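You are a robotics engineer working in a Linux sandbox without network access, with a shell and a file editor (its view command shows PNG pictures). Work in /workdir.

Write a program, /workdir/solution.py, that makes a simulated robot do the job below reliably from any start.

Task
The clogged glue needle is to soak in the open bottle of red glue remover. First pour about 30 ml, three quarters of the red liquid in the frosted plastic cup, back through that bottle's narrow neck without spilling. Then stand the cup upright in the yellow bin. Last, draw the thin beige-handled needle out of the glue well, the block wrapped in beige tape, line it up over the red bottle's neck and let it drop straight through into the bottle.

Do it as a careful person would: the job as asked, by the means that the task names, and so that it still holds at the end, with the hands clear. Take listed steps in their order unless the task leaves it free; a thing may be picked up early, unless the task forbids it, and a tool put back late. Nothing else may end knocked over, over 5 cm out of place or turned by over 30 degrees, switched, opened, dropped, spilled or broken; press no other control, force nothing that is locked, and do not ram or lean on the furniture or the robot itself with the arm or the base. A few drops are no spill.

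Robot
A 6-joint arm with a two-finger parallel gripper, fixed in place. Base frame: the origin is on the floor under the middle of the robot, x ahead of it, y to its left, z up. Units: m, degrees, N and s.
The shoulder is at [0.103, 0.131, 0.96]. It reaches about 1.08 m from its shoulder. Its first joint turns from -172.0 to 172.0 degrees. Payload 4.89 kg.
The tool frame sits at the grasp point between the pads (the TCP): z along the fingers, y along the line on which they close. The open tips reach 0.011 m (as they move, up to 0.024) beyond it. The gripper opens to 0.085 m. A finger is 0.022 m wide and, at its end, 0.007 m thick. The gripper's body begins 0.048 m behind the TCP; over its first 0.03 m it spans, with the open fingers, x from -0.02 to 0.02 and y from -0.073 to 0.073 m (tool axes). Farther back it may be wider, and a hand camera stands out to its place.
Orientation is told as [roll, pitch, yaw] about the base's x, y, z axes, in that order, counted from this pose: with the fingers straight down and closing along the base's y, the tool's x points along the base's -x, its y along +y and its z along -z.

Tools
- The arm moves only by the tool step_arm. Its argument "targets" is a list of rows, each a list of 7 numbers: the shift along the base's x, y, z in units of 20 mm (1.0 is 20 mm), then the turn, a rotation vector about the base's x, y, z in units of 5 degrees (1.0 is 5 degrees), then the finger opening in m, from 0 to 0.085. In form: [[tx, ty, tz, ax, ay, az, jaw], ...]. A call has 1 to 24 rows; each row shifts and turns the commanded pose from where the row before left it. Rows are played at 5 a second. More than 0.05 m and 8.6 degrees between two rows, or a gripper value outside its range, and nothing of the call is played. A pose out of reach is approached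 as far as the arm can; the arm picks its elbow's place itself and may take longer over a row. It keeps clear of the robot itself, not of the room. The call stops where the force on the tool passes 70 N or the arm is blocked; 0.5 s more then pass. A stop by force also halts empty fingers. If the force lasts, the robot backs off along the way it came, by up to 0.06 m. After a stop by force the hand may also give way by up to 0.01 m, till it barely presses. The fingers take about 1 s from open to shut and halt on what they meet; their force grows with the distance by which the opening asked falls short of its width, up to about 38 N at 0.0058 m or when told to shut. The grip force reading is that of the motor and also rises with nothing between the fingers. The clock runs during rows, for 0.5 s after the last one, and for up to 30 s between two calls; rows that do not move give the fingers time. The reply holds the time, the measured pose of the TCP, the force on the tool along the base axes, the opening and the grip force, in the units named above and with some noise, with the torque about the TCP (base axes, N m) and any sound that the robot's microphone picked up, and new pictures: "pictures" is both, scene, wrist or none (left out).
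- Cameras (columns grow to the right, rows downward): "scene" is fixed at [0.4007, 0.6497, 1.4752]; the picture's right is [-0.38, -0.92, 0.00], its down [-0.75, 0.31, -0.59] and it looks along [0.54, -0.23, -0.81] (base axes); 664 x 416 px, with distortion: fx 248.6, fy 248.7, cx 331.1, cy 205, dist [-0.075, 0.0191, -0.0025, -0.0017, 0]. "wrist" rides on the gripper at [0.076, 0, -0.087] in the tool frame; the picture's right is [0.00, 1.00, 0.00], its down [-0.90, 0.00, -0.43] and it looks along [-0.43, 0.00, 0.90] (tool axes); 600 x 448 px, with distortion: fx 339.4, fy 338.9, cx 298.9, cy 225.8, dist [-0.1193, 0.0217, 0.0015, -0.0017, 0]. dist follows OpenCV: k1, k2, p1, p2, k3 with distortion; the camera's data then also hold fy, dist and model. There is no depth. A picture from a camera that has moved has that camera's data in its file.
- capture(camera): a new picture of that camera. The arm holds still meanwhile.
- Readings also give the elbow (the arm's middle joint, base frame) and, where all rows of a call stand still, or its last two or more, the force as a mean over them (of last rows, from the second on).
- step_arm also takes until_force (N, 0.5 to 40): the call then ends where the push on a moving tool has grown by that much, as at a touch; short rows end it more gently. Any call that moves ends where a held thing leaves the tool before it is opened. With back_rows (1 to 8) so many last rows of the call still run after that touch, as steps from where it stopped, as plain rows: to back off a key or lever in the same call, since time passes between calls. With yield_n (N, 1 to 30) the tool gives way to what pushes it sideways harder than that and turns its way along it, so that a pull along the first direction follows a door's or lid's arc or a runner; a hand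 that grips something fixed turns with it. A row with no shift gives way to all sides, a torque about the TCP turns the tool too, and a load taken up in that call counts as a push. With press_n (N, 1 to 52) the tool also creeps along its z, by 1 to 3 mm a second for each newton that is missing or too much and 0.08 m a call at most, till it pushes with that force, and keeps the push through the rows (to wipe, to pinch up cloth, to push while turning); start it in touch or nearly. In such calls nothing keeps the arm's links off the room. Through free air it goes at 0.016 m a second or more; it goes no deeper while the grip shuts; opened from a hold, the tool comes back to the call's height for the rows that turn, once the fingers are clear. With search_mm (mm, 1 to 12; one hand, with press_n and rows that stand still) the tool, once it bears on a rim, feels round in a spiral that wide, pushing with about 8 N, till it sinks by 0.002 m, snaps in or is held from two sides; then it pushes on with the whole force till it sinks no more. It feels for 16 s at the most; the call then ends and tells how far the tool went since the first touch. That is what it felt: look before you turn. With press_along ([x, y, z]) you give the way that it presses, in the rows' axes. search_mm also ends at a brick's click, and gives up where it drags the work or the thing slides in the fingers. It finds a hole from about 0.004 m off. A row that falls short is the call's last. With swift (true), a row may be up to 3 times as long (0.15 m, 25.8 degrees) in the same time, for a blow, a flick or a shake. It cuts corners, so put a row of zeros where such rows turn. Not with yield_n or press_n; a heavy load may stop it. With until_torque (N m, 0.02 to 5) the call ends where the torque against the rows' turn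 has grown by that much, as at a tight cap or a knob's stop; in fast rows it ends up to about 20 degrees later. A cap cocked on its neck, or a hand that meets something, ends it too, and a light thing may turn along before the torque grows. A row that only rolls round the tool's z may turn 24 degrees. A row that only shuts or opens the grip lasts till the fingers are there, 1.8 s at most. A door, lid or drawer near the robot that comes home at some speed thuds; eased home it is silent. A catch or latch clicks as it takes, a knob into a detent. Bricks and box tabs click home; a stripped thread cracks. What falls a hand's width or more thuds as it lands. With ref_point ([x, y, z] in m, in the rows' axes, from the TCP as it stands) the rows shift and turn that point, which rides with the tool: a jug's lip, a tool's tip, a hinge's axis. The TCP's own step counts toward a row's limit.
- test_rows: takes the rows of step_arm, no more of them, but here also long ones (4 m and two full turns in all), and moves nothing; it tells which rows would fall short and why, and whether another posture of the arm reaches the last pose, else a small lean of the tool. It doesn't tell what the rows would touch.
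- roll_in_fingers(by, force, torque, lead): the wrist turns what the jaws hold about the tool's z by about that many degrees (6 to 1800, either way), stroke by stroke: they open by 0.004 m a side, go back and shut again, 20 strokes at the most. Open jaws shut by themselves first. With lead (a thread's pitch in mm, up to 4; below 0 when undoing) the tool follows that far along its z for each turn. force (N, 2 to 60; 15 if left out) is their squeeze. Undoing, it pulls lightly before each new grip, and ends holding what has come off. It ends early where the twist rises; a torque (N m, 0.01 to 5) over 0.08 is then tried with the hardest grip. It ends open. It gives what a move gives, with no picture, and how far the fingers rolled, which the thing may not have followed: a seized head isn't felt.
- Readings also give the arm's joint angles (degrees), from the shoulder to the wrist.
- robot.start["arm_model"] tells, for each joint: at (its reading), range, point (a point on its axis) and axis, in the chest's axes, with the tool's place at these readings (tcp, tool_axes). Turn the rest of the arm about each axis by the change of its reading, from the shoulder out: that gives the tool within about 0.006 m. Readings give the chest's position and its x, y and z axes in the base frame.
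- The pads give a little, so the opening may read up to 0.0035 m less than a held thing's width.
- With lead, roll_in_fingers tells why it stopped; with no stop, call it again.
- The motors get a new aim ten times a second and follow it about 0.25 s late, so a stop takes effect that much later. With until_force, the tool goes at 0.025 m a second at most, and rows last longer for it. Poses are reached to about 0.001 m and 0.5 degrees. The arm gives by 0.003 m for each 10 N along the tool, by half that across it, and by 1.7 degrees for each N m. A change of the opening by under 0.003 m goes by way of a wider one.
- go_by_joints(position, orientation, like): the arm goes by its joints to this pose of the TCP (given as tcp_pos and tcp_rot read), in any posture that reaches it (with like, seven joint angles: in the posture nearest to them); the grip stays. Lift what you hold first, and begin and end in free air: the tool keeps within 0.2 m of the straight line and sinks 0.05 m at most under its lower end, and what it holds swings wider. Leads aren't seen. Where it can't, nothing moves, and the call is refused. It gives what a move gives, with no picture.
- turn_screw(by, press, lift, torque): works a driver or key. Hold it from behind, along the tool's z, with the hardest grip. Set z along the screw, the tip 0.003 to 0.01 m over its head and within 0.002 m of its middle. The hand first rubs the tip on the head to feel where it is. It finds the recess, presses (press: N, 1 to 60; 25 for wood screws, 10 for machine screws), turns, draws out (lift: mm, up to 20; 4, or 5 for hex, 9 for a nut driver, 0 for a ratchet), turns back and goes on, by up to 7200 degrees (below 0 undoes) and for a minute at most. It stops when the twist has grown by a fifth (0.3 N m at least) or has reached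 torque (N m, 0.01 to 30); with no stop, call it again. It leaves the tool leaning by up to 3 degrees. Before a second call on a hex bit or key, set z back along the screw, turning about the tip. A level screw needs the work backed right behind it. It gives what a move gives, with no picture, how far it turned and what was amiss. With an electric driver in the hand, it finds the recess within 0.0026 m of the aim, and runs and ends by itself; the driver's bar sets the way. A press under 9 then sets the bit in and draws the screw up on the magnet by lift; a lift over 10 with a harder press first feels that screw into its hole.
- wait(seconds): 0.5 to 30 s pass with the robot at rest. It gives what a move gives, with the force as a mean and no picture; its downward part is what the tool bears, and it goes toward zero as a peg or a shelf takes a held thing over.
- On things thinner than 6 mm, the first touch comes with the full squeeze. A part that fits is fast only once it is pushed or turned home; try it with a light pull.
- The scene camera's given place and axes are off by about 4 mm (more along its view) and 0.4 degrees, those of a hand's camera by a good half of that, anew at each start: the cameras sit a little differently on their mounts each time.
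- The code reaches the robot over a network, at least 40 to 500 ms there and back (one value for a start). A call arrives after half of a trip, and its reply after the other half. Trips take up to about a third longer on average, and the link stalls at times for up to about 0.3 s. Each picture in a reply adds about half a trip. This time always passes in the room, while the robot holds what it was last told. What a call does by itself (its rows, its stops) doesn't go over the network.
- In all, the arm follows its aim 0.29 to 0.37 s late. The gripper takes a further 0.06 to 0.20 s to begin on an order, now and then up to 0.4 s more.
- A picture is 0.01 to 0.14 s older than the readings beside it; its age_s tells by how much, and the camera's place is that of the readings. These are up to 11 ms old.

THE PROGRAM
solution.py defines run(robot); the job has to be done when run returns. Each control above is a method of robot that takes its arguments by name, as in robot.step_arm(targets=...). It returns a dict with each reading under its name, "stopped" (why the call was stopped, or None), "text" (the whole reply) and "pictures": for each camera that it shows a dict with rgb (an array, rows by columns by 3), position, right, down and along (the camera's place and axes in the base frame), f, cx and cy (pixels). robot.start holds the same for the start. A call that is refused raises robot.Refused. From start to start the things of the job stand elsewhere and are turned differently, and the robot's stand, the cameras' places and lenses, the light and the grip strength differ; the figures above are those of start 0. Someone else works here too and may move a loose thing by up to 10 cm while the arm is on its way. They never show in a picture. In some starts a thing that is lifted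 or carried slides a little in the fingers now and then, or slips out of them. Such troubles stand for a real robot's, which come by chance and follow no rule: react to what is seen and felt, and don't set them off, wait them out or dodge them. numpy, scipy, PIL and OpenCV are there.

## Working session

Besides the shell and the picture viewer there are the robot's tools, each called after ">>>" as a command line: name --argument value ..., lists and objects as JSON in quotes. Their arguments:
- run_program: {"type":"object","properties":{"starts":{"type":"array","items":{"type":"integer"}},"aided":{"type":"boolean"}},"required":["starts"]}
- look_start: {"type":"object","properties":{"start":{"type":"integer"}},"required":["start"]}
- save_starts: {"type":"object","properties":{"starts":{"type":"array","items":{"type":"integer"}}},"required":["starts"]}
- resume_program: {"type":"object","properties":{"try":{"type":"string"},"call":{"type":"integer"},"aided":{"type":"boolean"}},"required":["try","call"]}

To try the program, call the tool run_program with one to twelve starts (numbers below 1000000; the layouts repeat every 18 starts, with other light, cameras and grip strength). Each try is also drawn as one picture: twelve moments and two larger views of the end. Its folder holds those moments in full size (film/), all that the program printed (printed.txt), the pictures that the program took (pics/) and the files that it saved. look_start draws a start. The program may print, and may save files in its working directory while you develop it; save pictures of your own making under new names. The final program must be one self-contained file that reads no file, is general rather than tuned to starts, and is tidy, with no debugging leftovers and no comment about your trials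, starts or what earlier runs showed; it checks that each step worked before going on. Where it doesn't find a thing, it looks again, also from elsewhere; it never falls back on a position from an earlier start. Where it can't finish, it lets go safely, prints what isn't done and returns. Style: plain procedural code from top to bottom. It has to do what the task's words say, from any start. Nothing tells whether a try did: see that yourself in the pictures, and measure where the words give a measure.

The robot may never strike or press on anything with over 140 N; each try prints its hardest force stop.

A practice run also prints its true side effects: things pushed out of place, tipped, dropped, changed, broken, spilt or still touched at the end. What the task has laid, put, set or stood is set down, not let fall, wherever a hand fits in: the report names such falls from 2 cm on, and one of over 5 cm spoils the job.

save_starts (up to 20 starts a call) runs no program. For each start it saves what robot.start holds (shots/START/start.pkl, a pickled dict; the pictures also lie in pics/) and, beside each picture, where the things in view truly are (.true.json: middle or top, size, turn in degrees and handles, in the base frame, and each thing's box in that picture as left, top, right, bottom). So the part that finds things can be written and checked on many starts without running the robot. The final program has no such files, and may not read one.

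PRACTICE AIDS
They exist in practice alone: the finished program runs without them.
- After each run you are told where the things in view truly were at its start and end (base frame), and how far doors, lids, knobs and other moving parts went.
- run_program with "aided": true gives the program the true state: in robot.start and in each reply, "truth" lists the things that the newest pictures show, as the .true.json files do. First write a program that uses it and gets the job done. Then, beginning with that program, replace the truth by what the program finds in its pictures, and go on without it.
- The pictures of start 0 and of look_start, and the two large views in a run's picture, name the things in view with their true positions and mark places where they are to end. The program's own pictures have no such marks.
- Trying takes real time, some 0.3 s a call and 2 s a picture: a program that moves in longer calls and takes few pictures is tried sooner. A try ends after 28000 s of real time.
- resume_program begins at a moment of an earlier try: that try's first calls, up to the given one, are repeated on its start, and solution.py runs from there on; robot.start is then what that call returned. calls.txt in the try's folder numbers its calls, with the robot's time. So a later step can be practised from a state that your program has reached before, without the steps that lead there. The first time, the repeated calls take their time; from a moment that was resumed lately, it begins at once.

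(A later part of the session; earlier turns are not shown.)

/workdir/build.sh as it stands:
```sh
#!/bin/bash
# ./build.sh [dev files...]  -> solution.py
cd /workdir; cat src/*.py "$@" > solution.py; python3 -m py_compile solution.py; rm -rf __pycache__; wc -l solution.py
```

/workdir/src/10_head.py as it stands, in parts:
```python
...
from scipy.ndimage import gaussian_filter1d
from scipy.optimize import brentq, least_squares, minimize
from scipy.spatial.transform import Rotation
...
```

```bash
cd /workdir && sed -i 's/from scipy.optimize import brentq, least_squares, minimize/from scipy.optimize import brentq, minimize/' src/10_head.py && ./build.sh && (python3 -m pyflakes solution.py 2>/dev/null || echo "no pyflakes") && sed -n 58,470p solution.py
```

```text
1208 solution.py
no pyflakes

class Setback(Exception):
    """Something went wrong that another attempt may put right."""


class Unfinished(Exception):
    """A step can't be completed."""


# Geometry

def unit(v):
    return v / np.linalg.norm(v, axis=-1, keepdims=True)


def level(heading):
    return np.array([np.cos(np.radians(heading)), np.sin(np.radians(heading)), 0.0])


def at_height(place, z):
    return np.array([place[0], place[1], z])


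def heading_of(way):
    return np.degrees(np.arctan2(way[1], way[0]))


def facing(place):
    """The heading from a place to the robot: the middle of the wrist's range there."""
    return heading_of(place - SHOULDER) + 180


def apart(a, b):
    return np.hypot(a[0] - b[0], a[1] - b[1])


def tool_axes(heading, pitch):
    cos, sin = level(pitch)[:2]
    x, z = level(heading) * sin + UP * cos, level(heading) * cos - UP * sin
    return np.column_stack([x, np.cross(z, x), z])


def arc(start, end, count):
    """Level unit vectors from one heading to another."""
    angles = np.radians(np.linspace(start, end, count))
    return np.column_stack([np.cos(angles), np.sin(angles), np.zeros(count)])


def spokes(count):
    return arc(0, 360 - 360 / count, count)


def cup_radius(depth):
    return CUP_MOUTH + (CUP_FLOOR - CUP_MOUTH) * depth / CUP_DEPTH


def cup_volume(tilt, head):
    """What the round cup holds at this tilt with the surface that far above its lip."""
    cos, sin = level(tilt)[:2]
    depths = (np.arange(60) + 0.5) / 60 * CUP_DEPTH
    radii = cup_radius(depths)
    chords = np.clip((CUP_MOUTH - (depths * cos + head) / sin) / radii, -1, 1)
    return 1e6 * CUP_DEPTH * np.mean(radii ** 2 * (np.arccos(chords) - chords * np.sqrt(1 - chords ** 2)))


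def in_bin(pose, offsets):
    """Points given along and across a bin whose pose is (x, y, heading of its low front)."""
    return at_height(pose, BENCH) + offsets @ np.array([level(pose[2]), level(pose[2] + 90), UP])


# The arm

def posture(tcp, axes):
    """The first joint's angle in this pose, where the forearm ends, and how far the arm is stretched."""
    wrist = tcp - WRIST_BACK * axes[:, 2] - SHOULDER
    swing = heading_of(wrist) - np.degrees(np.arcsin(min(WRIST_SIDE / np.hypot(*wrist[:2]), 1)))
    joint = wrist + WRIST_LINK * unit(np.cross(level(swing + 90), axes[:, 2])) - WRIST_SIDE * level(swing + 90)
    return swing, SHOULDER + joint, np.linalg.norm(joint)


def reachable(tcp, heading, pitch):
    """The arm is neither folded nor stretched, the wrist is well over the bench, its joints are off their ends."""
    axes = tool_axes(heading, pitch)
    swing, joint, stretch = posture(tcp, axes)
    x, y, z = level(swing + 90) @ axes
    roll = max(abs(heading - swing - 180), abs(heading_of([y, x])))
    return 0.3 < stretch < STRETCH - 0.004 and joint[2] > BENCH + 0.11 and roll < 150 and abs(z) < 0.8


def within_reach(tcp, axes):
    for _ in range(4):
        tcp = tcp + level(facing(tcp)) * max(posture(tcp, axes)[2] - STRETCH, 0)
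    return tcp


def note_pose(reply):
    axes = Rotation.from_euler("xyz", reply["tcp_rot"], degrees=True).as_matrix() @ np.diag([-1, 1, -1])
    swing = reply["joint angles"][0]
    heading = swing + (heading_of(axes[:, 1]) + 90 - swing) % 360
    pitch = 90 - np.degrees(np.arctan2(axes[:, 2] @ level(heading), -axes[2, 2]))
    state.update(tcp=np.array(reply["tcp_pos"]), axes=axes, heading=heading, pitch=pitch)


def row_to(tcp, axes):
    """The row that takes the commanded pose on to this one."""
    shift = np.round(tcp - state["tcp"], 4)
    turn = np.round(Rotation.from_matrix(axes @ state["axes"].T).as_rotvec(degrees=True), 2)
    state["tcp"] = state["tcp"] + shift
    state["axes"] = Rotation.from_rotvec(turn, degrees=True).as_matrix() @ state["axes"]
    return np.r_[shift / 0.02, turn / 5, state["jaw"]].tolist()


def gripping(reply):
    """Open fingers bear on something, or shut ones are kept apart."""
    return reply["gripper_force"] > 0.7 if state["jaw"] else reply["gripper_width"] > 0.002


def play(poses, rest=1, picture=False, touch=None):
    """Play (tcp, axes) poses and some still rows. Only a touch that was asked for may stop them."""
    poses = poses + [None] * rest
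    for first in range(0, len(poses), 24):
        rows = [row_to(*pose) if pose else [0.0] * 6 + [state["jaw"]] for pose in poses[first:first + 24]]
        options = {"until_force": touch} if touch else {}
        if picture and first + 24 >= len(poses):
            options["pictures"] = "wrist"
        reply = state["robot"].step_arm(targets=rows, **options)
        if reply["stopped"]:
            note_pose(reply)
            break
        if "out of reach" in reply["text"] or np.linalg.norm(reply["tcp_pos"] - state["tcp"]) > 0.015:
            note_pose(reply)
            raise Setback("the arm fell short of its pose")
    held = state["held"]
    if held and not gripping(reply):
        state["held"] = None
        raise Setback(f"the {held} is not in the fingers")
    if reply["stopped"] and not (touch and "force" in reply["stopped"]):
        raise Setback(reply["stopped"])
    return reply


def move(place, heading=None, pitch=None, point=ORIGIN, speed=0.15, spin=30, steady=False, **options):
    """Take a point of the tool straight to a place; speed and spin are the most in a second.

    The move eases in and out. A steady one gets the point there first and turns at an even rate.
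    """
    start = np.r_[state["tcp"] + state["axes"] @ point, state["heading"], state["pitch"]]
    end = np.r_[place, start[3] if heading is None else heading, start[4] if pitch is None else pitch]
    shifting, turning = np.linalg.norm((end - start)[:3]) / speed, np.linalg.norm((end - start)[3:]) / spin
    count = int(max(shifting, turning) * (5 if steady else 8)) + 1
    poses = []
    for row in range(1, count + 1):
        share = (1 - np.cos(np.pi * row / count)) / 2
        if steady:
            share = np.repeat([min(row / (int(shifting * 5) + 1), 1), row / count], [3, 2])
        now = start + (end - start) * share
        axes = tool_axes(*now[3:])
        poses.append((within_reach(now[:3] - axes @ point, axes), axes))
    state["heading"], state["pitch"] = end[3:]
    return play(poses, **options)


def rise():
    if state["tcp"][2] < CARRY - 0.005:
        move(at_height(state["tcp"], CARRY), speed=0.1, rest=0)


def travel(place, heading, pitch, point=ORIGIN, **options):
    """Move to a pose by way of the height where the hand clears everything on the bench."""
    tcp = place - tool_axes(heading, pitch) @ point
    pace = {"speed": 0.12, "spin": 25} if state["held"] else {"speed": 0.18, "spin": 38}
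    if apart(tcp, state["tcp"]) > 0.02 or np.hypot(heading - state["heading"], pitch - state["pitch"]) > 12:
        rise()
        if tcp[2] < CARRY - 0.005:
            move(at_height(tcp, CARRY), heading, pitch, rest=0, **pace)
    return move(place, heading, pitch, point, **pace, **options)


def set_jaw(opening, **options):
    state["jaw"] = opening
    return play([], rest=5, **options)


def look_at(place, heading, pitch, distance):
    """Take a picture with the place in its upper half, where the fingers don't hide it."""
    point = LENS + distance * GAZE
    steepest = state["seat"][3] + DRY_TILT - 10 if state["held"] == "cup" else 130
    while pitch < steepest:
        axes = tool_axes(heading, pitch)
        if posture(place - axes @ point, axes)[2] < STRETCH - 0.004:
            break
        pitch += 3
    return travel(place, heading, pitch, point, picture=True, rest=2)


def obstacles(skip):
    """The things on the bench as upright posts: x, y, radius, top."""
    shapes = [("cup", RIM_RADIUS, BENCH + RIM_HEIGHT), ("well", 0.018, BENCH + NEEDLE_LENGTH),
              ("bottle", BOTTLE_RADIUS, NECK_TOP - 0.025), ("bottle", COLLAR_RADIUS, NECK_TOP),
              ("glue bottle", GLUE_RADIUS, GLUE_TOP - 0.02), ("glue bottle", 0.016, GLUE_TOP)]
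    places = state["places"]
    posts = [[*places[name][:2], radius, top] for name, radius, top in shapes if name in places and name not in skip]
    if "bin" in places:
        walls = spokes(72) / np.abs(spokes(72)).max(1, keepdims=True) * [BIN_LENGTH / 2, BIN_WIDTH / 2, 0]
        posts += [[x, y, 0.005, BENCH + BIN_HEIGHT] for x, y, _ in in_bin(places["bin"], walls)]
    return np.array(posts).reshape(-1, 4)


def clearance(tcp, axes, opening, posts):
    """The least gap between the posts and the hand and wrist, which are taken as balls."""
    finger = np.array([[0, opening / 2, 0, 0.012], [0, opening / 2 + 0.008, -0.025, 0.016],
                       [0, 0.0435 + opening / 10, -0.06, 0.023]])
    balls = np.vstack([HAND_BALLS, finger, finger * [1, -1, 1, 1]])
    balls[:, :3] = tcp + balls[:, :3] @ axes.T
    swing, joint, _ = posture(tcp, axes)
    balls = np.vstack([balls, [*joint, 0.055], [*joint + WRIST_SIDE * level(swing + 90), 0.055]])
    beside = np.linalg.norm(balls[:, None, :2] - posts[:, :2], axis=-1) - posts[:, 2]
    above = balls[:, 2:3] - posts[:, 3]
    return np.min(np.hypot(np.maximum(beside, 0), np.maximum(above, 0)) - balls[:, 3:], initial=1.0)


def choose(options, opening, skip, least_gap=0):
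    """Of options (cost, [(tcp, heading, pitch), ...]) in reach and clear of things, the best one's first pose."""
    posts = obstacles(skip)
    rated = []
    for cost, poses in options:
        if all(reachable(*pose) for pose in poses):
            gap = min(clearance(tcp, tool_axes(heading, pitch), opening, posts) for tcp, heading, pitch in poses)
            if gap > least_gap:
                rated.append((min(gap, 0.03) - cost, poses[0]))
    return best_of(rated)[1]


def pose_with(point, place, heading, pitch):
    """The pose that has this point of the tool at this place."""
    return place - tool_axes(heading, pitch) @ point, heading, pitch


# Pictures

def project(view, points):
    x, y, z = np.moveaxis((points - view["place"]) @ view["axes"].T, -1, 0)
    z = np.maximum(z, 0.3 * np.hypot(x, y) + 1e-6)
    x, y = x / z, y / z
    k1, k2, p1, p2, k3 = view["dist"]
    q = x * x + y * y
    gain = 1 + q * (k1 + q * (k2 + q * k3))
    return np.stack([view["cx"] + view["f"] * (x * gain + 2 * p1 * x * y + p2 * (q + 2 * x * x)),
                     view["cy"] + view["fy"] * (y * gain + p1 * (q + 2 * y * y) + 2 * p2 * x * y)], -1)


def rays(view, pixels):
    lens = np.array([[view["f"], 0, view["cx"]], [0, view["fy"], view["cy"]], [0, 0, 1]])
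    flat = cv2.undistortPointsIter(np.asarray(pixels, float).reshape(-1, 1, 2), lens, view["dist"],
                                   None, None, (cv2.TERM_CRITERIA_COUNT, 20, 0))[:, 0]
    return unit(np.column_stack([flat, np.ones(len(flat))]) @ view["axes"])


def on_plane(view, pixels, z):
    ways = rays(view, pixels)
    return view["place"] + ways * (z - view["place"][2]) / np.minimum(ways[:, 2:], -0.01)


def sample(image, pixels):
    grid = np.asarray(pixels, np.float32).reshape(-1, 2)
    padded = np.resize(grid, (len(grid) // 1000 + 1, 1000, 2))
    values = cv2.remap(image, padded, None, cv2.INTER_LINEAR, borderMode=cv2.BORDER_REPLICATE)
    return values.ravel()[:len(grid)].reshape(np.shape(pixels)[:-1])


def probe(view, layer, places, offsets):
    """A layer's values at these offsets round each of the places."""
    return sample(view[layer], project(view, places[:, None] + offsets))


def outline(view, points):
    return cv2.convexHull(np.clip(project(view, points), -3000, 3000).round().astype(np.int32))


def read_picture(reply):
    """The wrist picture as grey, red and yellow layers, with the part that the hand leaves free."""
    shot = reply["pictures"]["wrist"]
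    axes = np.array([shot["right"], shot["down"], shot["along"]], float)
    tool = axes.T @ LENS_AXES
    view = {"axes": axes, "place": np.array(shot["position"]) + tool @ state["mount"], "tool": tool,
            "tcp": np.array(shot["position"]) - tool @ LENS, "width": reply["gripper_width"],
            "f": shot["f"], "fy": shot.get("fy", shot["f"]), "cx": shot["cx"], "cy": shot["cy"],
            "dist": np.array(shot.get("dist", np.zeros(5)), float)}
    image = shot["rgb"] / state["white"]
    image = (image / max(np.percentile(image[::4, ::4].min(-1), 85), 0.5)).astype(np.float32)
    r, g, b = cv2.split(image)
    view["grey"] = (r + g + b) / 3
    view["pale"] = (g + b) / 2
    view["yellow"] = (g - b) / (g + b + 0.05)
    view["red"] = (r - g) / (r + g + 0.05) - 0.7 * np.maximum(view["yellow"], 0)
    view["frame"] = np.zeros_like(r)
    view["frame"][3:-25, 3:-3] = 1
    view["free"] = view["frame"].copy()
    half, tip = view["width"] / 2, finger_tip(view["width"]) + 0.002
    finger = np.array([[0.012, half, tip], [-0.012, half - 0.001, tip], [0.012, half + 0.01, tip],
                       [0.018, half + 0.03, -0.022], [0.02, 0.075, -0.045], [0.02, 0.07, -0.07],
                       [-0.02, half / 2, -0.07], [-0.012, half - 0.001, tip - 0.04]])
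    parts = [finger, finger * [1, -1, 1]]
    if state["held"] == "cup":
        parts.append(seat_point(state["seat"], np.vstack([0.04 * spokes(16), 0.033 * spokes(16) - UP * CUP_DEPTH])))
    for part in parts:
        cv2.fillConvexPoly(view["free"], outline(view, view["tcp"] + part @ tool.T), 0)
    return view


def finger_tip(width):
    """How far the tips reach beyond the TCP at this opening."""
    return np.interp(width, [0, 0.03, 0.06, OPEN], [0.021, 0.0205, 0.016, 0.008])


def edge_pixels(view, edges):
    return project(view, np.vstack([edge[0] for edge in edges]))


def edge_evidence(view, edges, usable, steps):
    """Normals of the edges in the picture, and how much like that edge the picture looks along each."""
    normals, evidence = [], []
    for points, layer, sign, inside in edges:
        pixels = project(view, points)
        across = unit(np.gradient(pixels, axis=0)[:, ::-1] * [-1, 1] + 1e-9)
        across *= np.sign(np.sum(across * (pixels - project(view, inside))))
        profiles = sample(view[layer], pixels[:, None] + steps[:, None] * across[:, None])
        rise = gaussian_filter1d(profiles, 3.5, axis=1, order=1) * 4 / EDGE_CONTRAST[layer]
        rise = np.maximum(sign * rise, 0) if sign else np.abs(rise)
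        normals.append(across)
        evidence.append(rise / (1 + rise))
    seen = sample(usable, edge_pixels(view, edges)) > 0.5
    return np.vstack(normals)[seen], np.vstack(evidence)[seen], seen


def fit_edges(view, model, guess, spread, usable=None):
    """Fit a model to the picture; gives its parameters and each edge's score, from 0 to 1.

    model(parameters) lists edges as (points, layer, sign, inside). The sign tells whether the layer
    rises (1), falls (-1) or does either (0) across the edge, going away from the point inside.
    """
    usable = view["free"] if usable is None else usable
    guess, spread = np.array(guess, float), np.array(spread, float)
    random = np.random.default_rng(0)
    steps = np.arange(-40, 40.1, 0.25)
    best = np.zeros(len(guess))
    for scatter, blurs in ((1.0, (3, 3, 2, 2, 1.5, 1, 1)), (0.2, (1.5, 1, 1, 0.6, 0.3, 0.1)), (0.04, (0.1,) * 6)):
        edges = model(guess + best * spread)
        normals, evidence, seen = edge_evidence(view, edges, usable, steps)
        if seen.mean() < 0.3:
            return guess, np.zeros(len(edges))
        pixels = edge_pixels(view, edges)
        slopes = [np.sum((edge_pixels(view, model(guess + (best + nudge) * spread)) - pixels)[seen] * normals, 1)
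                  for nudge in 0.02 * np.eye(len(guess))]
        shifts = scatter * random.normal(size=(1500, len(guess)))
        for blur in blurs:
            index = np.clip((shifts @ slopes / 0.02 - steps[0]) * 4 + 0.5, 0, len(steps) - 1).astype(int)
            match = gaussian_filter1d(evidence, 4 * blur, axis=1)[np.arange(len(evidence)), index]
            order = np.argsort(0.1 * np.sum((best + shifts) ** 2, 1) - match.sum(1))
            elite = shifts[order[:40]]
            shifts = np.vstack([elite, np.tile(elite, (15, 1))
                                + random.normal(size=(600, 40)) @ (elite - elite.mean(0)) / 9])
        best = best + elite[0]
    owners = np.repeat(np.arange(len(edges)), [len(edge[0]) for edge in edges])[seen]
    counts = np.maximum(np.bincount(owners, minlength=len(edges)), [len(edge[0]) / 2 for edge in edges])
    return guess + best * spread, np.bincount(owners, match[order[0]], len(edges)) / counts


def band_edges(view, points, thickness, inside):
    """Both outlines of a round wire that runs along the points."""
    aside = unit(np.cross(np.gradient(points, axis=0), points - view["place"])) * thickness / 2
    return [(points + aside, "pale", 0, inside), (points - aside, "pale", 0, inside)]


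def calibrate(replies):
    """Find the camera's colour cast from the white bench, and its seat on the mount from the open fingers."""
    colours = np.vstack([reply["pictures"]["wrist"]["rgb"][::4, ::4].reshape(-1, 3) for reply in replies])
    colours = colours[colours.max(1) < 250]
    state["white"] = np.median(colours[colours.min(1) >= np.percentile(colours.min(1), 65)], 0)
    views = [read_picture(reply) for reply in replies]
    brightest = np.minimum(np.max([view["grey"] for view in views], 0), 0.8)
    view = dict(views[0], place=LENS, axes=LENS_AXES, grey=brightest / 4)

    def fingers(mount):
        return [(np.linspace(a, b, 10) * [1, side, 1] - mount, "grey", 1, [0.003, side * 0.045, -0.003] - mount)
                for a, b in FINGER_EDGES for side in (-1, 1)]

    mount, scores = fit_edges(view, fingers, ORIGIN, [0.002, 0.002, 0.004], np.ones_like(brightest))
    if scores.mean() > 0.3:
        state["mount"] = mount


# Finding things on the bench. Each spot_ function gives (score, place) for one picture.

NOTHING = (0.0, None)


def best_of(finds):
    return max(finds, key=lambda find: find[0], default=NOTHING)


def red_patches(view, z):
    """Middles of the red patches that have about a vessel's width, taken to lie at height z."""
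    mask = ((view["red"] > 0.07) & (view["grey"] > 0.15)).astype(np.uint8)
    depth = cv2.distanceTransform(cv2.morphologyEx(mask, cv2.MORPH_CLOSE, np.ones((7, 7))), cv2.DIST_L2, 5)
    depth *= view["free"]
    for _ in range(12):
        _, size, _, pixel = cv2.minMaxLoc(depth)
        cv2.circle(depth, pixel, int(size) + 2, 0, -1)
        place = on_plane(view, pixel, z)[0]
        if 0.009 < size * np.linalg.norm(place - view["place"]) / view["f"] < 0.05 and apart(place, SHOULDER) < 1.25:
            yield place
```

```bash
cd /workdir && sed -n 470,850p solution.py
```

```text
def fit_standing_cup(view, rim, spread):
    ring = spokes(48)

    def model(p):
        middle, pool = np.array([p[0], p[1], p[2]]), np.array([p[0], p[1], p[2] - p[3]])
        return (band_edges(view, middle + RIM_RADIUS * ring, RIM_THICKNESS, middle)
                + [(pool + cup_radius(p[3]) * ring, "red", -1, pool)])

    found, scores = fit_edges(view, model, [*rim, 0.072], [spread, spread, 0.001, 0.004])
    return min(scores[:2].mean(), scores[2]), found[:3]


def spot_cup(view):
    return best_of(fit_standing_cup(view, at_height(place, BENCH + RIM_HEIGHT), 0.008)
                   for place in red_patches(view, BENCH + 0.012))


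def neck_edges(view, neck):
    away = heading_of(neck - view["place"])
    far = arc(away - 85, away + 85, 20)
    top = neck - UP * COLLAR_DROP
    under = top - UP * COLLAR_THICKNESS
    return [(neck + NECK_RADIUS * far, "pale", 1, neck), (top + COLLAR_RADIUS * far, "pale", 0, top),
            (top - NECK_RADIUS * far, "red", -1, top), (under + NECK_RADIUS * far, "pale", 0, under),
            (under - COLLAR_RADIUS * far, "red", 1, under)]


def fit_bottle(view, neck, spread):
    away = heading_of(neck - view["place"])
    wall = np.linspace(-0.12, -0.04, 16)[:, None] * UP

    def model(p):
        sides = [(p + wall + side * BOTTLE_RADIUS * level(away + 90), "pale", 0, p + wall) for side in (-1, 1)]
        return neck_edges(view, p) + (sides if spread > 0.003 else [])

    found, scores = fit_edges(view, model, neck, [spread, spread, 0.001])
    return np.sqrt(scores[:5].mean() * scores[[2, 4]].mean()), found


def spot_bottle(view):
    return best_of(fit_bottle(view, at_height(place, NECK_TOP), 0.01)
                   for place in red_patches(view, BENCH + 0.08))


def read_level(view, neck):
    """The height of the liquid in the bottle, from the far edge of its surface."""
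    away = heading_of(neck - view["place"])
    middles = np.linspace(at_height(neck, BENCH + 0.06), at_height(neck, NECK_TOP - 0.025), 500)
    redness = probe(view, "red", middles, POOL_RADIUS * arc(away - 70, away + 70, 40))
    fall = np.tanh(-gaussian_filter1d(redness, 6, axis=0, order=1) / 0.004).mean(1)
    return fall.max(), middles[fall.argmax(), 2]


def marked_places(view, mask, z, stride):
    """Where the marked pixels would lie at height z, as far as that is near the robot."""
    pixels = np.argwhere((mask & (view["free"] > 0))[::stride, ::stride])[:, ::-1] * stride
    places = on_plane(view, pixels, z) if len(pixels) else np.zeros((0, 3))
    return places[apart(places.T, SHOULDER) < 1.25]


def peak(scores, places):
    if not len(places) or scores.max() <= 0:
        return NOTHING
    top = (scores > 0.8 * scores.max()) & (apart(places.T, places[scores.argmax()]) < 0.012)
    return float(scores.max()), places[top].mean(0)


def spot_glue_bottle(view):
    """The clear bottle is only in the way: an even white cap over a grey body."""
    neutral = np.hypot(view["red"], view["yellow"]) < 0.07
    bright = cv2.blur(view["grey"], (7, 7)) > cv2.blur(view["grey"], (41, 41)) + 0.04
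    places = marked_places(view, neutral & bright, GLUE_TOP, 2)
    cap = probe(view, "grey", places, np.vstack([0.01 * spokes(10), 0.005 * spokes(4)])).min(1)
    body = np.vstack([0.021 * spokes(12) - UP * drop for drop in (0.045, 0.08, 0.115)])
    shade = probe(view, "grey", places, body) / np.maximum(cap[:, None], 0.8)
    greyish = (shade > 0.3) & (shade < 0.85) & (np.abs(probe(view, "yellow", places, body)) < 0.07)
    greyish &= probe(view, "red", places, body) < 0.03
    edge = np.clip((cap[:, None] - probe(view, "grey", places, 0.018 * spokes(16))) / 0.08, 0, 1)
    return peak(greyish.mean(1) * edge.mean(1) * (cap > 0.8), places)


def spot_well(view):
    """The well's mouth is a dark hole in a grey ring, with beige tape all round."""
    mask = (view["grey"] < 0.5) & (view["yellow"] < 0.12) & (cv2.blur(view["yellow"], (41, 41)) > 0.08)
    places = marked_places(view, mask, WELL_MOUTH, 1)
    hole = probe(view, "grey", places, 0.002 * spokes(6)).max(1)
    ring = np.minimum(probe(view, "grey", places, 0.0058 * spokes(12)), 0.6).mean(1)
    bare = np.clip((0.16 - probe(view, "yellow", places, 0.005 * spokes(12))) / 0.06, 0, 1).mean(1)
    top = 0.019 * spokes(16) - UP * 0.015
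    tape = np.clip(probe(view, "yellow", places, top) / 0.12, 0, 1) * (probe(view, "grey", places, top) > 0.4)
    return peak(np.clip((ring - hole) / 0.3, 0, 1) * bare * tape.mean(1) ** 3, places)


def spot_bin(view):
    """Match the bin's outline to the deep yellow in the picture; its outer walls may look pale."""
    mask = ((view["yellow"] > 0.33) & (view["grey"] > 0.12)).astype(np.uint8)
    mask = cv2.morphologyEx(cv2.morphologyEx(mask, cv2.MORPH_CLOSE, np.ones((3, 3))), cv2.MORPH_OPEN, np.ones((7, 7)))
    places = marked_places(view, mask > 0, BENCH + BIN_HEIGHT * 0.8, 4)
    if len(places) < 150:
        return NOTHING
    free = view["free"][::2, ::2] > 0
    yellow = (mask[::2, ::2] > 0) & free
    across = np.linspace(-0.5, 0.5, 5)
    parts = [np.stack(np.meshgrid(*spans), -1).reshape(-1, 3) * [BIN_LENGTH, BIN_WIDTH, BIN_HEIGHT] for spans in (
        (across, across, [1]), (across, across, [0, 0.55]), ([-0.5], across, [0, 1]),
        (across, [-0.5, -0.45], [0, 1]), (across, [0.45, 0.5], [0, 1]))]

    def mismatch(pose):
        opening, whole = np.zeros((2, *free.shape), np.uint8)
        for part in parts:
            cv2.fillConvexPoly(opening if part is parts[0] else whole, outline(view, in_bin(pose, part)), 1, shift=1)
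        return 1 - np.count_nonzero(whole & yellow) / np.count_nonzero(opening & whole & free | yellow)

    def settle(pose, size):
        simplex = pose + size * np.vstack([ORIGIN, np.diag([0.03, 0.03, 20])])
        return minimize(mismatch, pose, method="Nelder-Mead", options={"initial_simplex": simplex, "maxfev": 80}).x

    poses = sorted((settle(at_height(np.median(places, 0), heading), 1) for heading in range(0, 360, 45)), key=mismatch)
    pose = min((settle(settle(pose, -0.5), 0.2) for pose in poses[:3]), key=mismatch)
    in_view = sample(view["free"], project(view, in_bin(pose, parts[0]))).mean()
    return (1 - mismatch(pose)) * np.interp(in_view, [0, 0.4, 1], [0, 0.9, 1]), pose


def needle_scores(views, middles, ways):
    """How much each line (the handle's middle, the way to the tip) looks like a beige handle, and like a shaft."""
    half = HANDLE_LENGTH / 2
    stations = np.r_[-half - 0.003, np.linspace(0.002 - half, half - 0.003, 8), half + 0.002,
                     np.linspace(half + 0.002, NEEDLE_LENGTH - half, 20)]
    points = middles[:, None] + stations[:, None] * ways[:, None]
    handle, shaft = [], []
    for view in views:
        aside = unit(np.cross(ways, middles - view["place"]))[:, None]
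        yellow = np.array([sample(view["yellow"], project(view, points[:, :10] + aside * shift))
                           for shift in (-0.0035, -0.001, 0.001, 0.0035)])
        ridge = np.tanh((yellow[[1, 2]] - yellow[[0, 3]]).min(0)[:, 1:-1] / 0.2).mean(1)
        ends = np.tanh((yellow[1:3, :, [1, -2]] - yellow[1:3, :, [0, -1]]) / 0.15).mean(0).min(1)
        left, middle, right = (sample(view["grey"], project(view, points[:, 10:] + aside * shift))
                               for shift in (-0.0015, 0, 0.0015))
        line = np.tanh((np.minimum(left, right) - middle) / 0.03) * (np.abs(left - right) < 0.1)
        seen = sample(view["free"], project(view, middles))
        handle.append(seen * (0.6 * ridge + 0.4 * ends))
        shaft.append(seen * np.maximum(line, -0.3).mean(1))
    return np.mean(handle, 0), np.median(shaft, 0)


def fit_needle(views, place):
    random = np.random.default_rng(0)
    lines = np.hstack([place + 0.003 * random.normal(size=(3000, 3)), unit(random.normal(size=(3000, 3)))])
    for turn in range(24):
        lines[:, 3:] = unit(lines[:, 3:])
        handle, shaft = needle_scores(views, lines[:, :3], lines[:, 3:])
        end, tip = lines[:, 2] + np.outer([0, NEEDLE_LENGTH], lines[:, 5]) - lines[:, 5] * HANDLE_LENGTH / 2
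        supported = (tip < WELL_MOUTH) | (end > NECK_TOP) & (lines[:, 5] < -0.8)
        at_rest = supported & (np.minimum(end, tip) > BENCH - 0.005) & (lines[:, 5] < 0.5)
        scores = (handle + 0.5 * shaft) * at_rest
        elite = lines[np.argsort(-scores)[:20]]
        bred = np.tile(elite, (30, 1)) + random.normal(size=(600, 6)) * np.repeat([0.0015, 0.15], 3) * 0.88 ** turn
        bred[::3, 3:] *= -1
        lines = np.vstack([elite, bred])
    return scores.max(), elite[0].reshape(2, 3)


def spot_needles(views):
    """Everything in these pictures that is like the needle, as (score, [the handle's middle, way to the tip])."""
    disc = cv2.getStructuringElement(cv2.MORPH_ELLIPSE, (15, 15))
    slim = [cv2.morphologyEx(cv2.blur(view["yellow"], (3, 3)), cv2.MORPH_TOPHAT, disc) for view in views]
    places = np.vstack([marked_places(view, layer > 0.12, z, 2) for view, layer in zip(views, slim)
                        for z in [*np.arange(BENCH + 0.002, BENCH + 0.08, 0.002), NECK_TOP + HANDLE_LENGTH / 2]])
    support = np.mean([np.minimum(sample(layer * view["free"], project(view, places)), 0.3)
                       for view, layer in zip(views, slim)], 0)
    finds = []
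    while len(finds) < 8 and support.max(initial=0) > 0.1:
        place = places[support.argmax()]
        finds.append(fit_needle(views, place))
        support[np.linalg.norm(places - place, axis=1) < 0.015] = 0
    return finds


# Things in the hand. A seat is a point of the thing in the tool's axes and the pitch that stands it upright:
# (x, y, z, pitch). The point is the middle of the cup's rim, or the needle's tip.

def seat_point(seat, offsets):
    """Points of the held thing in the tool's axes, from their offsets with the thing upright."""
    return seat[:3] + offsets @ tool_axes(0, seat[3])


def seen_at(view, seat, offsets):
    return view["tcp"] + seat_point(seat, offsets) @ view["tool"].T


def tilt_in(view, seat):
    return (np.degrees(np.arctan2(-view["tool"][2, 2], view["tool"][2, 0])) - seat[3] + 180) % 360 - 180


def fit_held_cup(view, seat):
    """Fit the squeezed rim, with the pool while the cup is upright and with its foot once it is tilted.

    Besides the seat, the cup's lean to one side and the pool's depth are left free.
    """
    squeeze = [1, min(0.162 + 11.3 * view["width"], 1), 1]
    upright = abs(tilt_in(view, seat)) < 20

    def model(p):
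        lean = Rotation.from_euler("x", p[4], degrees=True).as_matrix()
        rim = seen_at(view, p, RIM_RADIUS * spokes(72) * squeeze @ lean)
        edges = band_edges(view, rim, RIM_THICKNESS, seen_at(view, p, ORIGIN))
        if upright:
            pool = seen_at(view, p, -UP * p[5] @ lean)
            return edges + [(pool + cup_radius(p[5]) * spokes(60), "red", -1, pool)]
        foot = seen_at(view, p, (FOOT_RADIUS * arc(100, 260, 36) * squeeze - UP * CUP_DEPTH) @ lean)
        return edges + band_edges(view, foot, 0.001, seen_at(view, p, -UP * CUP_DEPTH))

    found, scores = fit_edges(view, model, [*seat, 0, 0.073], [0.003, 0.001, 0.004, 4, 2, 0.004], view["frame"])
    return min(scores[:2].mean(), scores[2:].mean()), found[:4]


def needle_marks(view, seat, stations):
    """How much each station along the needle's line looks like its tip, its handle's start and its handle's end."""
    pixels = project(view, seen_at(view, seat, stations[:, None] * UP))
    thin = sum(cv2.morphologyEx(view[layer], cv2.MORPH_BLACKHAT, np.ones((1, 9))) for layer in ("grey", "red"))
    thin = np.tanh(sample(cv2.dilate(thin, np.ones((1, 11))), pixels) / 0.15)
    shaft = np.mean([np.interp(stations + ahead, stations, thin) for ahead in np.linspace(0.001, 0.018, 18)], 0)
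    blue = np.log(sample(cv2.blur(view["pale"] * (1 - view["yellow"]), (5, 1)), pixels) + 0.05)
    tip, change = gaussian_filter1d([thin, blue], 6, order=1) * 20
    change = np.tanh(change) / 2 + np.tanh(change / 4)
    return np.maximum([tip * shaft, -change, change], 0)


def fit_held_needle(view, seat):
    """Of the slides and turns from this seat that put the needle's marks in place, take the least."""
    stations = np.arange(-0.045, 0.09, 0.0001)
    marks = needle_marks(view, seat, stations)
    lens = tool_axes(0, seat[3]) @ (LENS - seat[:3])

    def matches(across, along, turn):
        aside = across + np.multiply.outer(NEEDLE_MARKS - NEEDLE_MARKS[1], -np.radians(turn))
        heights = along + np.multiply.outer(NEEDLE_MARKS, np.cos(np.radians(turn)))
        seen = lens[2] + (heights - lens[2]) * lens[0] / (lens[0] - aside)
        return [np.interp(station, stations, mark) for station, mark in zip(seen, marks)]

    def cost(slide):
        return 0.06 * ((slide[0] / 0.004) ** 2 + (slide[1] / 0.02) ** 2 + (slide[2] / 3) ** 2) - sum(matches(*slide))

    slides = np.mgrid[-0.012:0.0121:0.001, -0.034:0.012:0.0002, -9:9.1:1.5].reshape(3, -1)
    simplex = slides[:, cost(slides).argmin()] + np.vstack([ORIGIN, np.diag([0.001, 0.0005, 1])])
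    across, along, turn = minimize(cost, simplex[0], method="Nelder-Mead", options={"initial_simplex": simplex}).x
    shift = np.array([across + NEEDLE_MARKS[1] * np.radians(turn), 0, along])
    return min(matches(across, along, turn)), np.r_[seat_point(seat, shift), seat[3] + turn]


# Looking round

SPOTTERS = {"cup": (spot_cup, 0.47), "bottle": (spot_bottle, 0.48), "bin": (spot_bin, 0.72),
            "well": (spot_well, 0.7), "glue bottle": (spot_glue_bottle, 0.82)}


def notice(name, views):
    spot, enough = SPOTTERS[name]
    score, place = best_of(map(spot, views))
    if score > enough:
        state["places"][name] = place
    return score > enough


def lookout(bearing, distance):
    return at_height(SHOULDER + level(bearing) * distance, BENCH)


def overview(place):
    return look_at(place, facing(place), 84, 0.52)


def search(name, skip=0):
    """Look over the bench from one place after another, beginning near where the thing was last."""
    places = [lookout(bearing, distance) for distance in (0.9, 0.7, 1.05) for bearing in (58, 32, 80, 10, 45)]
    if name in state["places"]:
        places.sort(key=lambda place: apart(place, state["places"][name]))
    if not any(notice(name, [read_picture(overview(place))]) for place in places[skip:] + places[:skip]):
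        raise Unfinished(f"the {name} can't be found")


def survey():
    replies = [overview(lookout(bearing, 0.77)) for bearing in (15, 45, 70)]
    calibrate(replies)
    views = [read_picture(reply) for reply in replies]
    for name in SPOTTERS:
        if not notice(name, views) and name != "glue bottle":
            search(name)


def close_in(name, take_picture):
    """Look at a thing from close by till it is where it was last seen; search for it if it has gone."""
    for attempt in range(5):
        before = state["places"][name]
        view = read_picture(take_picture())
        notice("glue bottle", [view])
        if not notice(name, [view]):
            search(name, attempt)
        elif apart(before, state["places"][name]) < 0.01:
            return view
    raise Setback(f"the {name} is not seen clearly")


# The cup

def plan_pour(seat):
    neck, lip = state["places"]["bottle"], seat_point(seat, LIP)
    stages = ((DRY_TILT, 0.025), (68, 0.005), (86, LIP_GAP))
    return choose([(1e-4 * abs(heading - facing(neck) + 5),
                    [pose_with(lip, neck + UP * gap, heading, seat[3] + tilt) for tilt, gap in stages])
                   for heading in HEADINGS], 2 * RIM_RADIUS, ["cup", "bottle"])


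def fresh_seat():
    """How to hold the cup: with the flattest hand that reaches both the cup and the bottle."""
    for pitch in (70, 76, 82, 88, 94):
        seat = np.r_[UP * CUP_GRIP @ tool_axes(0, pitch), pitch]
        if plan_pour(seat) and plan_cup_grip(pitch):
            return seat
    raise Unfinished("there is no clear way to take the cup and pour from it")


def plan_cup_grip(pitch):
    grip = at_height(state["places"]["cup"], BENCH + RIM_HEIGHT - CUP_GRIP)
    return choose([(5e-5 * abs(heading - facing(grip)), [(grip + UP * lift, heading, pitch) for lift in (0, 0.1)])
                   for heading in HEADINGS], OPEN, ["cup"])


def hover_over_cup(height):
    grip, heading, pitch = plan_cup_grip(fresh_seat()[3])
    return travel(grip + UP * height, heading, pitch, picture=True, rest=2)


def blend(old, new, noise):
    """Take a real change at once, and average one that may be noise."""
    return new if np.any(np.abs(new - old) > noise) else old + 0.4 * (new - old)


def track_cup(view):
    score, seat = fit_held_cup(view, state["seat"])
    if score < 0.2:
        raise Setback("the cup is not seen in the fingers")
    state["seat"] = blend(state["seat"], seat, [0.002, 0.002, 0.002, 1.8])


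def pick_up_cup():
    set_jaw(OPEN)
    notice("bottle", [close_in("cup", lambda: hover_over_cup(0.14))])
    close_in("cup", lambda: hover_over_cup(0.06))
    seat = fresh_seat()
    grip, heading, pitch = plan_cup_grip(seat[3])
    travel(grip + UP * 0.04, heading, pitch)
    if move(grip, speed=0.04, touch=5)["stopped"]:
        raise Setback("the fingers met something on the way to the cup")
    state.update(held="cup", seat=seat)
    state["places"]["free spot"] = at_height(grip, BENCH)
    set_jaw(CUP_JAW)
    track_cup(read_picture(move(grip + UP * 0.015, speed=0.03, picture=True, rest=2)))
    rise()


def set_cup_down(floor):
    """Lower the cup, upright, till it stands on this spot; then let go and rise."""
    foot = -UP * RIM_HEIGHT
    for height in (0.04, 0.012):
        seat = state["seat"]
        reply = move(floor + UP * height, pitch=seat[3], point=seat_point(seat, foot),
                     speed=0.06, picture=True, touch=8)
        if reply["stopped"]:
            raise Setback("something is in the cup's way down")
        track_cup(read_picture(reply))
    seat = state["seat"]
    move(floor + UP * 0.007, pitch=seat[3], point=seat_point(seat, foot), speed=0.03, spin=10)
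    if not move(floor - UP * 0.01, point=seat_point(seat, foot), speed=0.01, touch=3)["stopped"]:
        raise Setback("the cup met nothing to stand on")
    state["held"] = None
    set_jaw(OPEN)
    rise()
```

```bash
cd /workdir && sed -n 850,1210p solution.py
```

```text
def look_at_bottle():
    neck = state["places"]["bottle"]
    return look_at(neck, facing(neck) - 5, min(state["seat"][3] + 35, 115), 0.22)


def track_neck(view):
    """Check that the neck is still there. Its distance shows only from well above."""
    score, neck = fit_bottle(view, state["places"]["bottle"], 0.003)
    if score < 0.33:
        raise Setback("the bottle's neck is not where it was")
    if view["place"][2] - neck[2] > 0.4 * apart(view["place"], neck):
        state["places"]["bottle"] = blend(state["places"]["bottle"], neck, 0.003)


def lip_place(tilt):
    """Where the lip belongs: over the neck, with the cup's wall just clear of it."""
    sag = (NECK_RADIUS + LIP_AHEAD) * (1 / np.tan(np.radians(tilt)) - (CUP_MOUTH - CUP_FLOOR) / CUP_DEPTH)
    return state["places"]["bottle"] + level(state["heading"]) * LIP_AHEAD + UP * max(LIP_GAP, sag + 0.0005)


def hold_lip(tilt, lift=0.0, spin=12, rest=2, **options):
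    """Tilt the cup about its lip; then see where lip and neck are, and by how much the arm misses its aim."""
    aim, seat = lip_place(tilt) + UP * lift, state["seat"]
    view = read_picture(move(aim + state["trim"], pitch=seat[3] + tilt, point=seat_point(seat, LIP),
                             speed=0.05, spin=spin, rest=rest, picture=True, **options))
    state["trim"] = np.clip(state["trim"] + 0.25 * (aim - seen_at(view, seat, LIP)), -0.002, 0.002)
    track_cup(view)
    track_neck(view)
    if abs(state["seat"][3] - seat[3]) > 3 and not lift:
        raise Setback("the cup has turned in the fingers")
    return view


def volume_poured():
    """By how much the bottle has filled, read with the cup tilted too little to pour."""
    readings = [read_level(hold_lip(DRY_TILT + more, 0.002), state["places"]["bottle"]) for more in (2, 5)]
    heights = [height for score, height in readings if score > 0.4]
    if not heights or np.ptp(heights) > 0.002:
        raise Setback("the level in the bottle is not seen clearly")
    return (np.mean(heights) - state.setdefault("first level", np.mean(heights))) * BOTTLE_ML_PER_METRE


def tilt_pouring(volume):
    """The tilt at which this much has run out of the cup."""
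    return brentq(lambda tilt: CUP_FILL - cup_volume(tilt, LIP_HEAD) - volume, 20, 89)


def tip_cup(first_tilt, last_tilt):
    """Tilt slowly, so that the stream stays narrow; then back, and let the last drop fall."""
    hold_lip(first_tilt, spin=3)
    for tilt in np.linspace(first_tilt, last_tilt, int((last_tilt - first_tilt) / 1.2) + 2)[1:]:
        hold_lip(tilt, spin=POUR_RATE, rest=0, steady=True)
    hold_lip(last_tilt, rest=4)
    hold_lip(last_tilt - 11, rest=3)


def back_off_cup():
    """Stop any flow, then lift the lip clear and right the cup."""
    seat = state["seat"]
    lip = seat_point(seat, LIP)
    for tilt, lift in ((DRY_TILT, 0.002), (DRY_TILT - 10, 0.05), (10, 0.06)):
        if state["pitch"] > seat[3] + tilt + 1:
            move(state["tcp"] + state["axes"] @ lip + UP * lift, pitch=seat[3] + tilt, point=lip,
                 speed=0.08, spin=20, rest=0)


def pour():
    if not state["held"]:
        pick_up_cup()
    track_cup(close_in("bottle", look_at_bottle))
    plan = plan_pour(state["seat"])
    if not plan:
        put_cup_back()
        raise Setback("the bottle can't be reached with this grip")
    seat = state["seat"]
    move(state["places"]["bottle"] + UP * 0.08, plan[1], seat[3] + DRY_TILT - 8, seat_point(seat, LIP),
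         speed=0.08, spin=20, rest=0)
    hold_lip(DRY_TILT, 0.012)
    poured, last_tilt = volume_poured(), tilt_pouring(TO_POUR)
    while poured < 0.9 * TO_POUR and last_tilt < 85:
        tip_cup(tilt_pouring(poured) - 3, last_tilt)
        poured = volume_poured()
        last_tilt += np.clip(0.4 * (TO_POUR - poured), 0, 2)
    back_off_cup()
    print(f"About {poured:.0f} ml have gone into the bottle.")
    if abs(poured - TO_POUR) > 0.2 * TO_POUR:
        print(f"Not done as asked: it should have been {TO_POUR} ml, and more tilting can't put that right.")


def put_cup_back():
    plan = plan_cup_grip(state["seat"][3])
    if not plan:
        raise Unfinished("the cup's old place can't be reached")
    grip, heading, pitch = plan
    travel(at_height(grip, CARRY), heading, pitch)
    set_cup_down(at_height(grip, BENCH))


def plan_bin():
    """A spot on the bin's floor, and a heading that leaves the hand most room between the walls."""
    pose, seat = state["places"]["bin"], state["seat"]
    options = []
    for heading in (pose[2] + 90) % 15 + np.arange(0, 500, 15):
        for along, across in np.mgrid[-0.04:0.041:0.02, -0.016:0.017:0.008].reshape(2, -1).T:
            rim = at_height(in_bin(pose, np.array([along, across, 0])), BIN_FLOOR + RIM_HEIGHT)
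            cost = 0.05 * abs(along) + 0.3 * abs(across) + 2e-5 * abs(heading - facing(pose))
            options.append((cost, [pose_with(seat[:3], rim + UP * lift, heading, seat[3]) for lift in (0, 0.14)]))
    plan = choose(options, OPEN, ["cup"])
    if not plan:
        raise Unfinished("the hand can't reach into the bin")
    tcp, heading, pitch = plan
    return heading, at_height(tcp + tool_axes(heading, pitch) @ seat[:3], BIN_FLOOR)


def hover_over_bin():
    heading, floor = plan_bin()
    seat = state["seat"]
    return travel(at_height(floor, CARRY + CUP_GRIP), heading, seat[3], seat[:3], picture=True, rest=2)


def cup_stands_in_bin():
    pose = state["places"]["bin"]
    offset = state["places"]["cup"] - pose
    return abs(offset @ level(pose[2])) < BIN_LENGTH / 2 and abs(offset @ level(pose[2] + 90)) < BIN_WIDTH / 2


def bin_the_cup():
    if state["held"]:
        track_cup(close_in("bin", hover_over_bin))
        hover_over_bin()
        set_cup_down(plan_bin()[1])
    middle = at_height(state["places"]["bin"], BIN_FLOOR)
    if not notice("cup", [read_picture(play([], picture=True))]):
        if not notice("cup", [read_picture(look_at(middle, facing(middle), 76, 0.33))]):
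            search("cup")
    if not cup_stands_in_bin():
        pick_up_cup()
        raise Setback("the cup is not in the bin")


# The needle

def views_round(place, distance, pitch=100, swing=60):
    return [read_picture(look_at(place, facing(place) - 5 + turn, pitch, distance)) for turn in (-swing, swing, 0)]


def stands_in(name, needle):
    middle, way = needle
    mouth = state["places"][name] - middle
    return way[2] < -0.8 and mouth @ way > 0.005 and np.linalg.norm(np.cross(mouth, way)) < 0.011


def likeliest_needle(views):
    """The needle in the well, caught in the neck, or lying about with handle and shaft plain to see; or None."""
    finds = []
    for score, needle in spot_needles(views):
        shaft = needle_scores(views, needle[:1], needle[1:])[1][0]
        loose = score > 0.55 and shaft > 0.33 and needle[0, 2] < WELL_MOUTH
        lodged = score > 0.25 and (stands_in("well", needle) or stands_in("bottle", needle))
        if loose or lodged:
            finds.append((score + 0.3 * lodged, needle))
    return best_of(finds)[1]


def find_needle():
    places = state["places"]
    if apart(places.get("needle", places["well"]), places["well"]) < 0.03:
        close_in("well", lambda: look_at(places["well"], facing(places["well"]), 90, 0.3))
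        places["needle"] = places["well"]
        needle = likeliest_needle(views_round(places["well"] + UP * 0.02, 0.22, pitch=118, swing=75))
        if needle is not None and stands_in("well", needle):
            return needle
    last = at_height(places["needle"], WELL_MOUTH)
    for place in [last, *(last + 0.13 * spokes(4))]:
        needle = likeliest_needle(views_round(place, 0.29))
        if needle is not None:
            return needle
    raise Unfinished("the needle can't be found")


def plan_needle_grip(needle):
    """Close across the handle: deep in the fingers at the well, elsewhere with their very ends."""
    middle, way = needle
    holders = [name for name in ("well", "bottle") if stands_in(name, needle)]
    options = []
    for heading in HEADINGS:
        askew = abs(way @ level(heading + 90))
        slope = np.degrees(np.arctan2(-way[2], way @ level(heading)))
        best = slope + np.clip(90 - slope, 30, 84)
        spent = sum(abs(heading - old) < 15 for place, old in state["tried"] if apart(place, middle) < 0.01)
        for pitch in [best] if holders else [best, 80, 85, 90, 95, 100, 110]:
            bite = [0.003, 0, 0.004] if "well" in holders else [np.clip((pitch - 90) / 2500, -0.004, 0.007), 0, 0.016]
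            if askew < 0.72 and 55 < pitch < 130:
                cost = 0.06 * askew + 0.001 * min(abs(pitch - best), 25) + 0.01 * spent
                options.append((cost, [pose_with(np.array(bite), middle, heading, pitch)]))
    plan = choose(options, NARROW_JAW, ["well", *holders], least_gap=-0.006)
    if not plan:
        raise Unfinished("the hand can't get at the needle")
    return plan


def pick_up_needle():
    set_jaw(OPEN)
    needle = find_needle()
    middle, way = needle
    grip, heading, pitch = plan_needle_grip(needle)
    state["places"]["needle"] = middle
    state["tried"].append((middle, heading))
    across, in_well = level(heading + 90), stands_in("well", needle)
    out, state["jaw"] = (-way, NEEDLE_JAW) if in_well else (UP, NARROW_JAW + 0.025 * abs(way @ across))
    view = read_picture(travel(grip + out * 0.035, heading, pitch, picture=True, rest=2))
    shifts = np.linspace(-0.004, 0.004, 33)[:, None] * across
    handle, shaft = needle_scores([view], middle + shifts, np.tile(way, (len(shifts), 1)))
    if handle.max() + shaft.max() < 0.38:
        raise Setback("the needle is not in front of the fingers")
    if move(grip + shifts[handle.argmax()], speed=0.02, touch=3, rest=2)["stopped"] and in_well:
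        move(state["tcp"] + UP * 0.001)
    tip = (middle + way * (NEEDLE_LENGTH - HANDLE_LENGTH / 2) - state["tcp"]) @ state["axes"]
    forward, _, along = way @ state["axes"]
    state["held"] = "needle"
    state["seat"] = state["first seat"] = np.array([tip[0], 0, tip[2], 90 + np.degrees(np.arctan2(forward, along))])
    set_jaw(0.0)
    move(state["tcp"] + out * 0.06, speed=0.03)
    rise()


def lay_needle_down():
    """Lay the needle where the cup stood, turned so that the hand can take it up well."""
    spot, seat = state["places"]["free spot"], state["seat"]
    options = []
    for heading in HEADINGS:
        tcp = spot - level(heading) * (NEEDLE_LENGTH - HANDLE_LENGTH) / 2 + UP * 0.018
        for about in [0] if seat[3] > 90 else [-180, 180]:
            options.append((0, [(tcp, heading + about, (seat[3] - 90) % 180), (tcp, heading, 80)]))
    plan = choose(options, NEEDLE_JAW, ["well"])
    if not plan:
        raise Unfinished("there is no room to lay the needle down")
    tcp, heading, pitch = plan
    travel(tcp + UP * 0.05, heading, pitch)
    if move(tcp, speed=0.02, touch=3)["stopped"]:
        move(state["tcp"] + UP * 0.001)
    state["held"] = None
    state["places"]["needle"] = spot
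    set_jaw(NARROW_JAW)
    rise()


def plan_drop():
    """Hang the needle plumb, or nearly so where the wrist would come too low."""
    neck, seat = state["places"]["bottle"], state["seat"]
    return 100 < seat[3] < 195 and choose(
        [(1e-4 * abs(heading - facing(neck) + 5),
          [pose_with(seat[:3], neck + UP * gap, heading, min(seat[3], STEEPEST_DROP)) for gap in (-NEEDLE_DIP, 0.02)])
         for heading in HEADINGS], NEEDLE_JAW, ["bottle"])


def aim_needle(gap, **options):
    """Point the needle at the middle of the neck, with its tip this far short of it."""
    seat = state["seat"]
    reply = move(state["places"]["bottle"], pitch=min(seat[3], STEEPEST_DROP), point=seat_point(seat, -UP * gap),
                 spin=10, rest=2, picture=True, **options)
    if reply["stopped"]:
        raise Setback("the needle's tip met the bottle")
    return read_picture(reply)


def track_needle(view):
    """Note how the needle sits in the fingers; tells whether it is seen to sit as it did before."""
    before = state["seat"]
    score, seat = fit_held_needle(view, state["first seat"])
    if score < 0.25:
        return False
    state["seat"] = seat
    return np.linalg.norm((seat - before)[:3]) < 0.0025


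def line_up_needle():
    """Bring the needle's tip to a little over the neck, with both in sight."""
    track_needle(close_in("bottle", look_at_bottle))
    plan = plan_drop()
    if not plan:
        lay_needle_down()
        raise Setback("the needle can't be held over the bottle with this grip")
    _, heading, pitch = plan
    travel(state["places"]["bottle"] + UP * 0.06, heading, pitch, state["seat"][:3])
    for gap in (0.035, 0.025, 0.025, 0.045, 0.03, 0.03):
        view = aim_needle(gap, speed=0.06)
        if pitch < 150:
            track_neck(view)
        if track_needle(view) and gap <= 0.03:
            return
    raise Setback("the needle is not seen in the fingers")


def drop_the_needle():
    if not state["held"]:
        pick_up_needle()
    line_up_needle()
    neck = state["places"]["needle"] = state["places"]["bottle"]
    dip = NEEDLE_DIP + 0.0007 * max(state["seat"][3] - STEEPEST_DROP, 0)
    for _ in range(2):
        if track_needle(aim_needle(-dip, speed=0.02, touch=2.5)):
            break
    state["held"] = None
    set_jaw(NEEDLE_JAW)
    if gripping(set_jaw(0.0)):
        state["held"] = "needle"
        raise Setback("the needle clings to a finger")
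    rise()
    set_jaw(OPEN)
    if likeliest_needle(views_round(at_height(neck, BENCH), 0.34)) is not None:
        raise Setback("the needle is not down in the bottle")


# The whole job

def get_clear():
    if state["held"] == "cup":
        back_off_cup()
    rise()


def persist(step):
    for _ in range(12):
        try:
            get_clear()
            return step()
        except Setback as setback:
            print(f"Trying again: {setback}.")
    raise Unfinished("it failed each time")


def let_go():
    """Put down whatever is held, where the cup was taken from."""
    if state["held"] == "cup":
        put_cup_back()
    if state["held"] == "needle":
        lay_needle_down()


def run(robot):
    state.clear()
    state.update(robot=robot, jaw=OPEN, held=None, mount=ORIGIN, trim=ORIGIN, places={}, tried=[])
    note_pose(robot.start)
    steps = {"find the things": survey, "pour the remover into its bottle": pour,
             "stand the cup in the bin": bin_the_cup, "drop the needle into the bottle": drop_the_needle}
    try:
        for name in list(steps):
            persist(steps[name])
            del steps[name]
        print("The cup stands in the bin and the needle is in the bottle.")
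    except (Unfinished, robot.Refused) as trouble:
        print(f"Stopped: {trouble}. Not done: {'; '.join(steps)}.")
        try:
            persist(let_go)
        except (Unfinished, robot.Refused) as trouble:
            print(f"The {state['held']} could not be put down: {trouble}.")
```

```bash
cd /workdir && python3 - <<'E'
import ast,re,collections
src=open('solution.py').read()
t=ast.parse(src)
names=collections.Counter(n.id for n in ast.walk(t) if isinstance(n,ast.Name) and isinstance(n.ctx,ast.Load))
for n in t.body:
    if isinstance(n,(ast.FunctionDef,ast.ClassDef)):
        if not names[n.name]: print('unused def',n.name)
    elif isinstance(n,ast.Assign):
        for m in ast.walk(n):
            if isinstance(m,ast.Name) and isinstance(m.ctx,ast.Store) and not names[m.id]: print('unused',m.id)
    elif isinstance(n,(ast.Import,ast.ImportFrom)):
        for a in n.names:
            if not names[a.asname or a.name]: print('unused import',a.name)
for f in [n for n in t.body if isinstance(n,ast.FunctionDef)]:
    st={m.id for m in ast.walk(f) if isinstance(m,ast.Name) and isinstance(m.ctx,ast.Store)}|{a.arg for a in f.args.args}
    ld={m.id for m in ast.walk(f) if isinstance(m,ast.Name) and isinstance(m.ctx,ast.Load)}
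    if st-ld-{'_'}: print(f.name,st-ld-{'_'})
print(max(map(len,src.splitlines())), re.findall(r'open\(|truth|pickle|\.save|imwrite',src))
E
md5sum solution.py
```

```text
unused def run
120 []
ef1bf82f369464838c94367829358efe  solution.py
```

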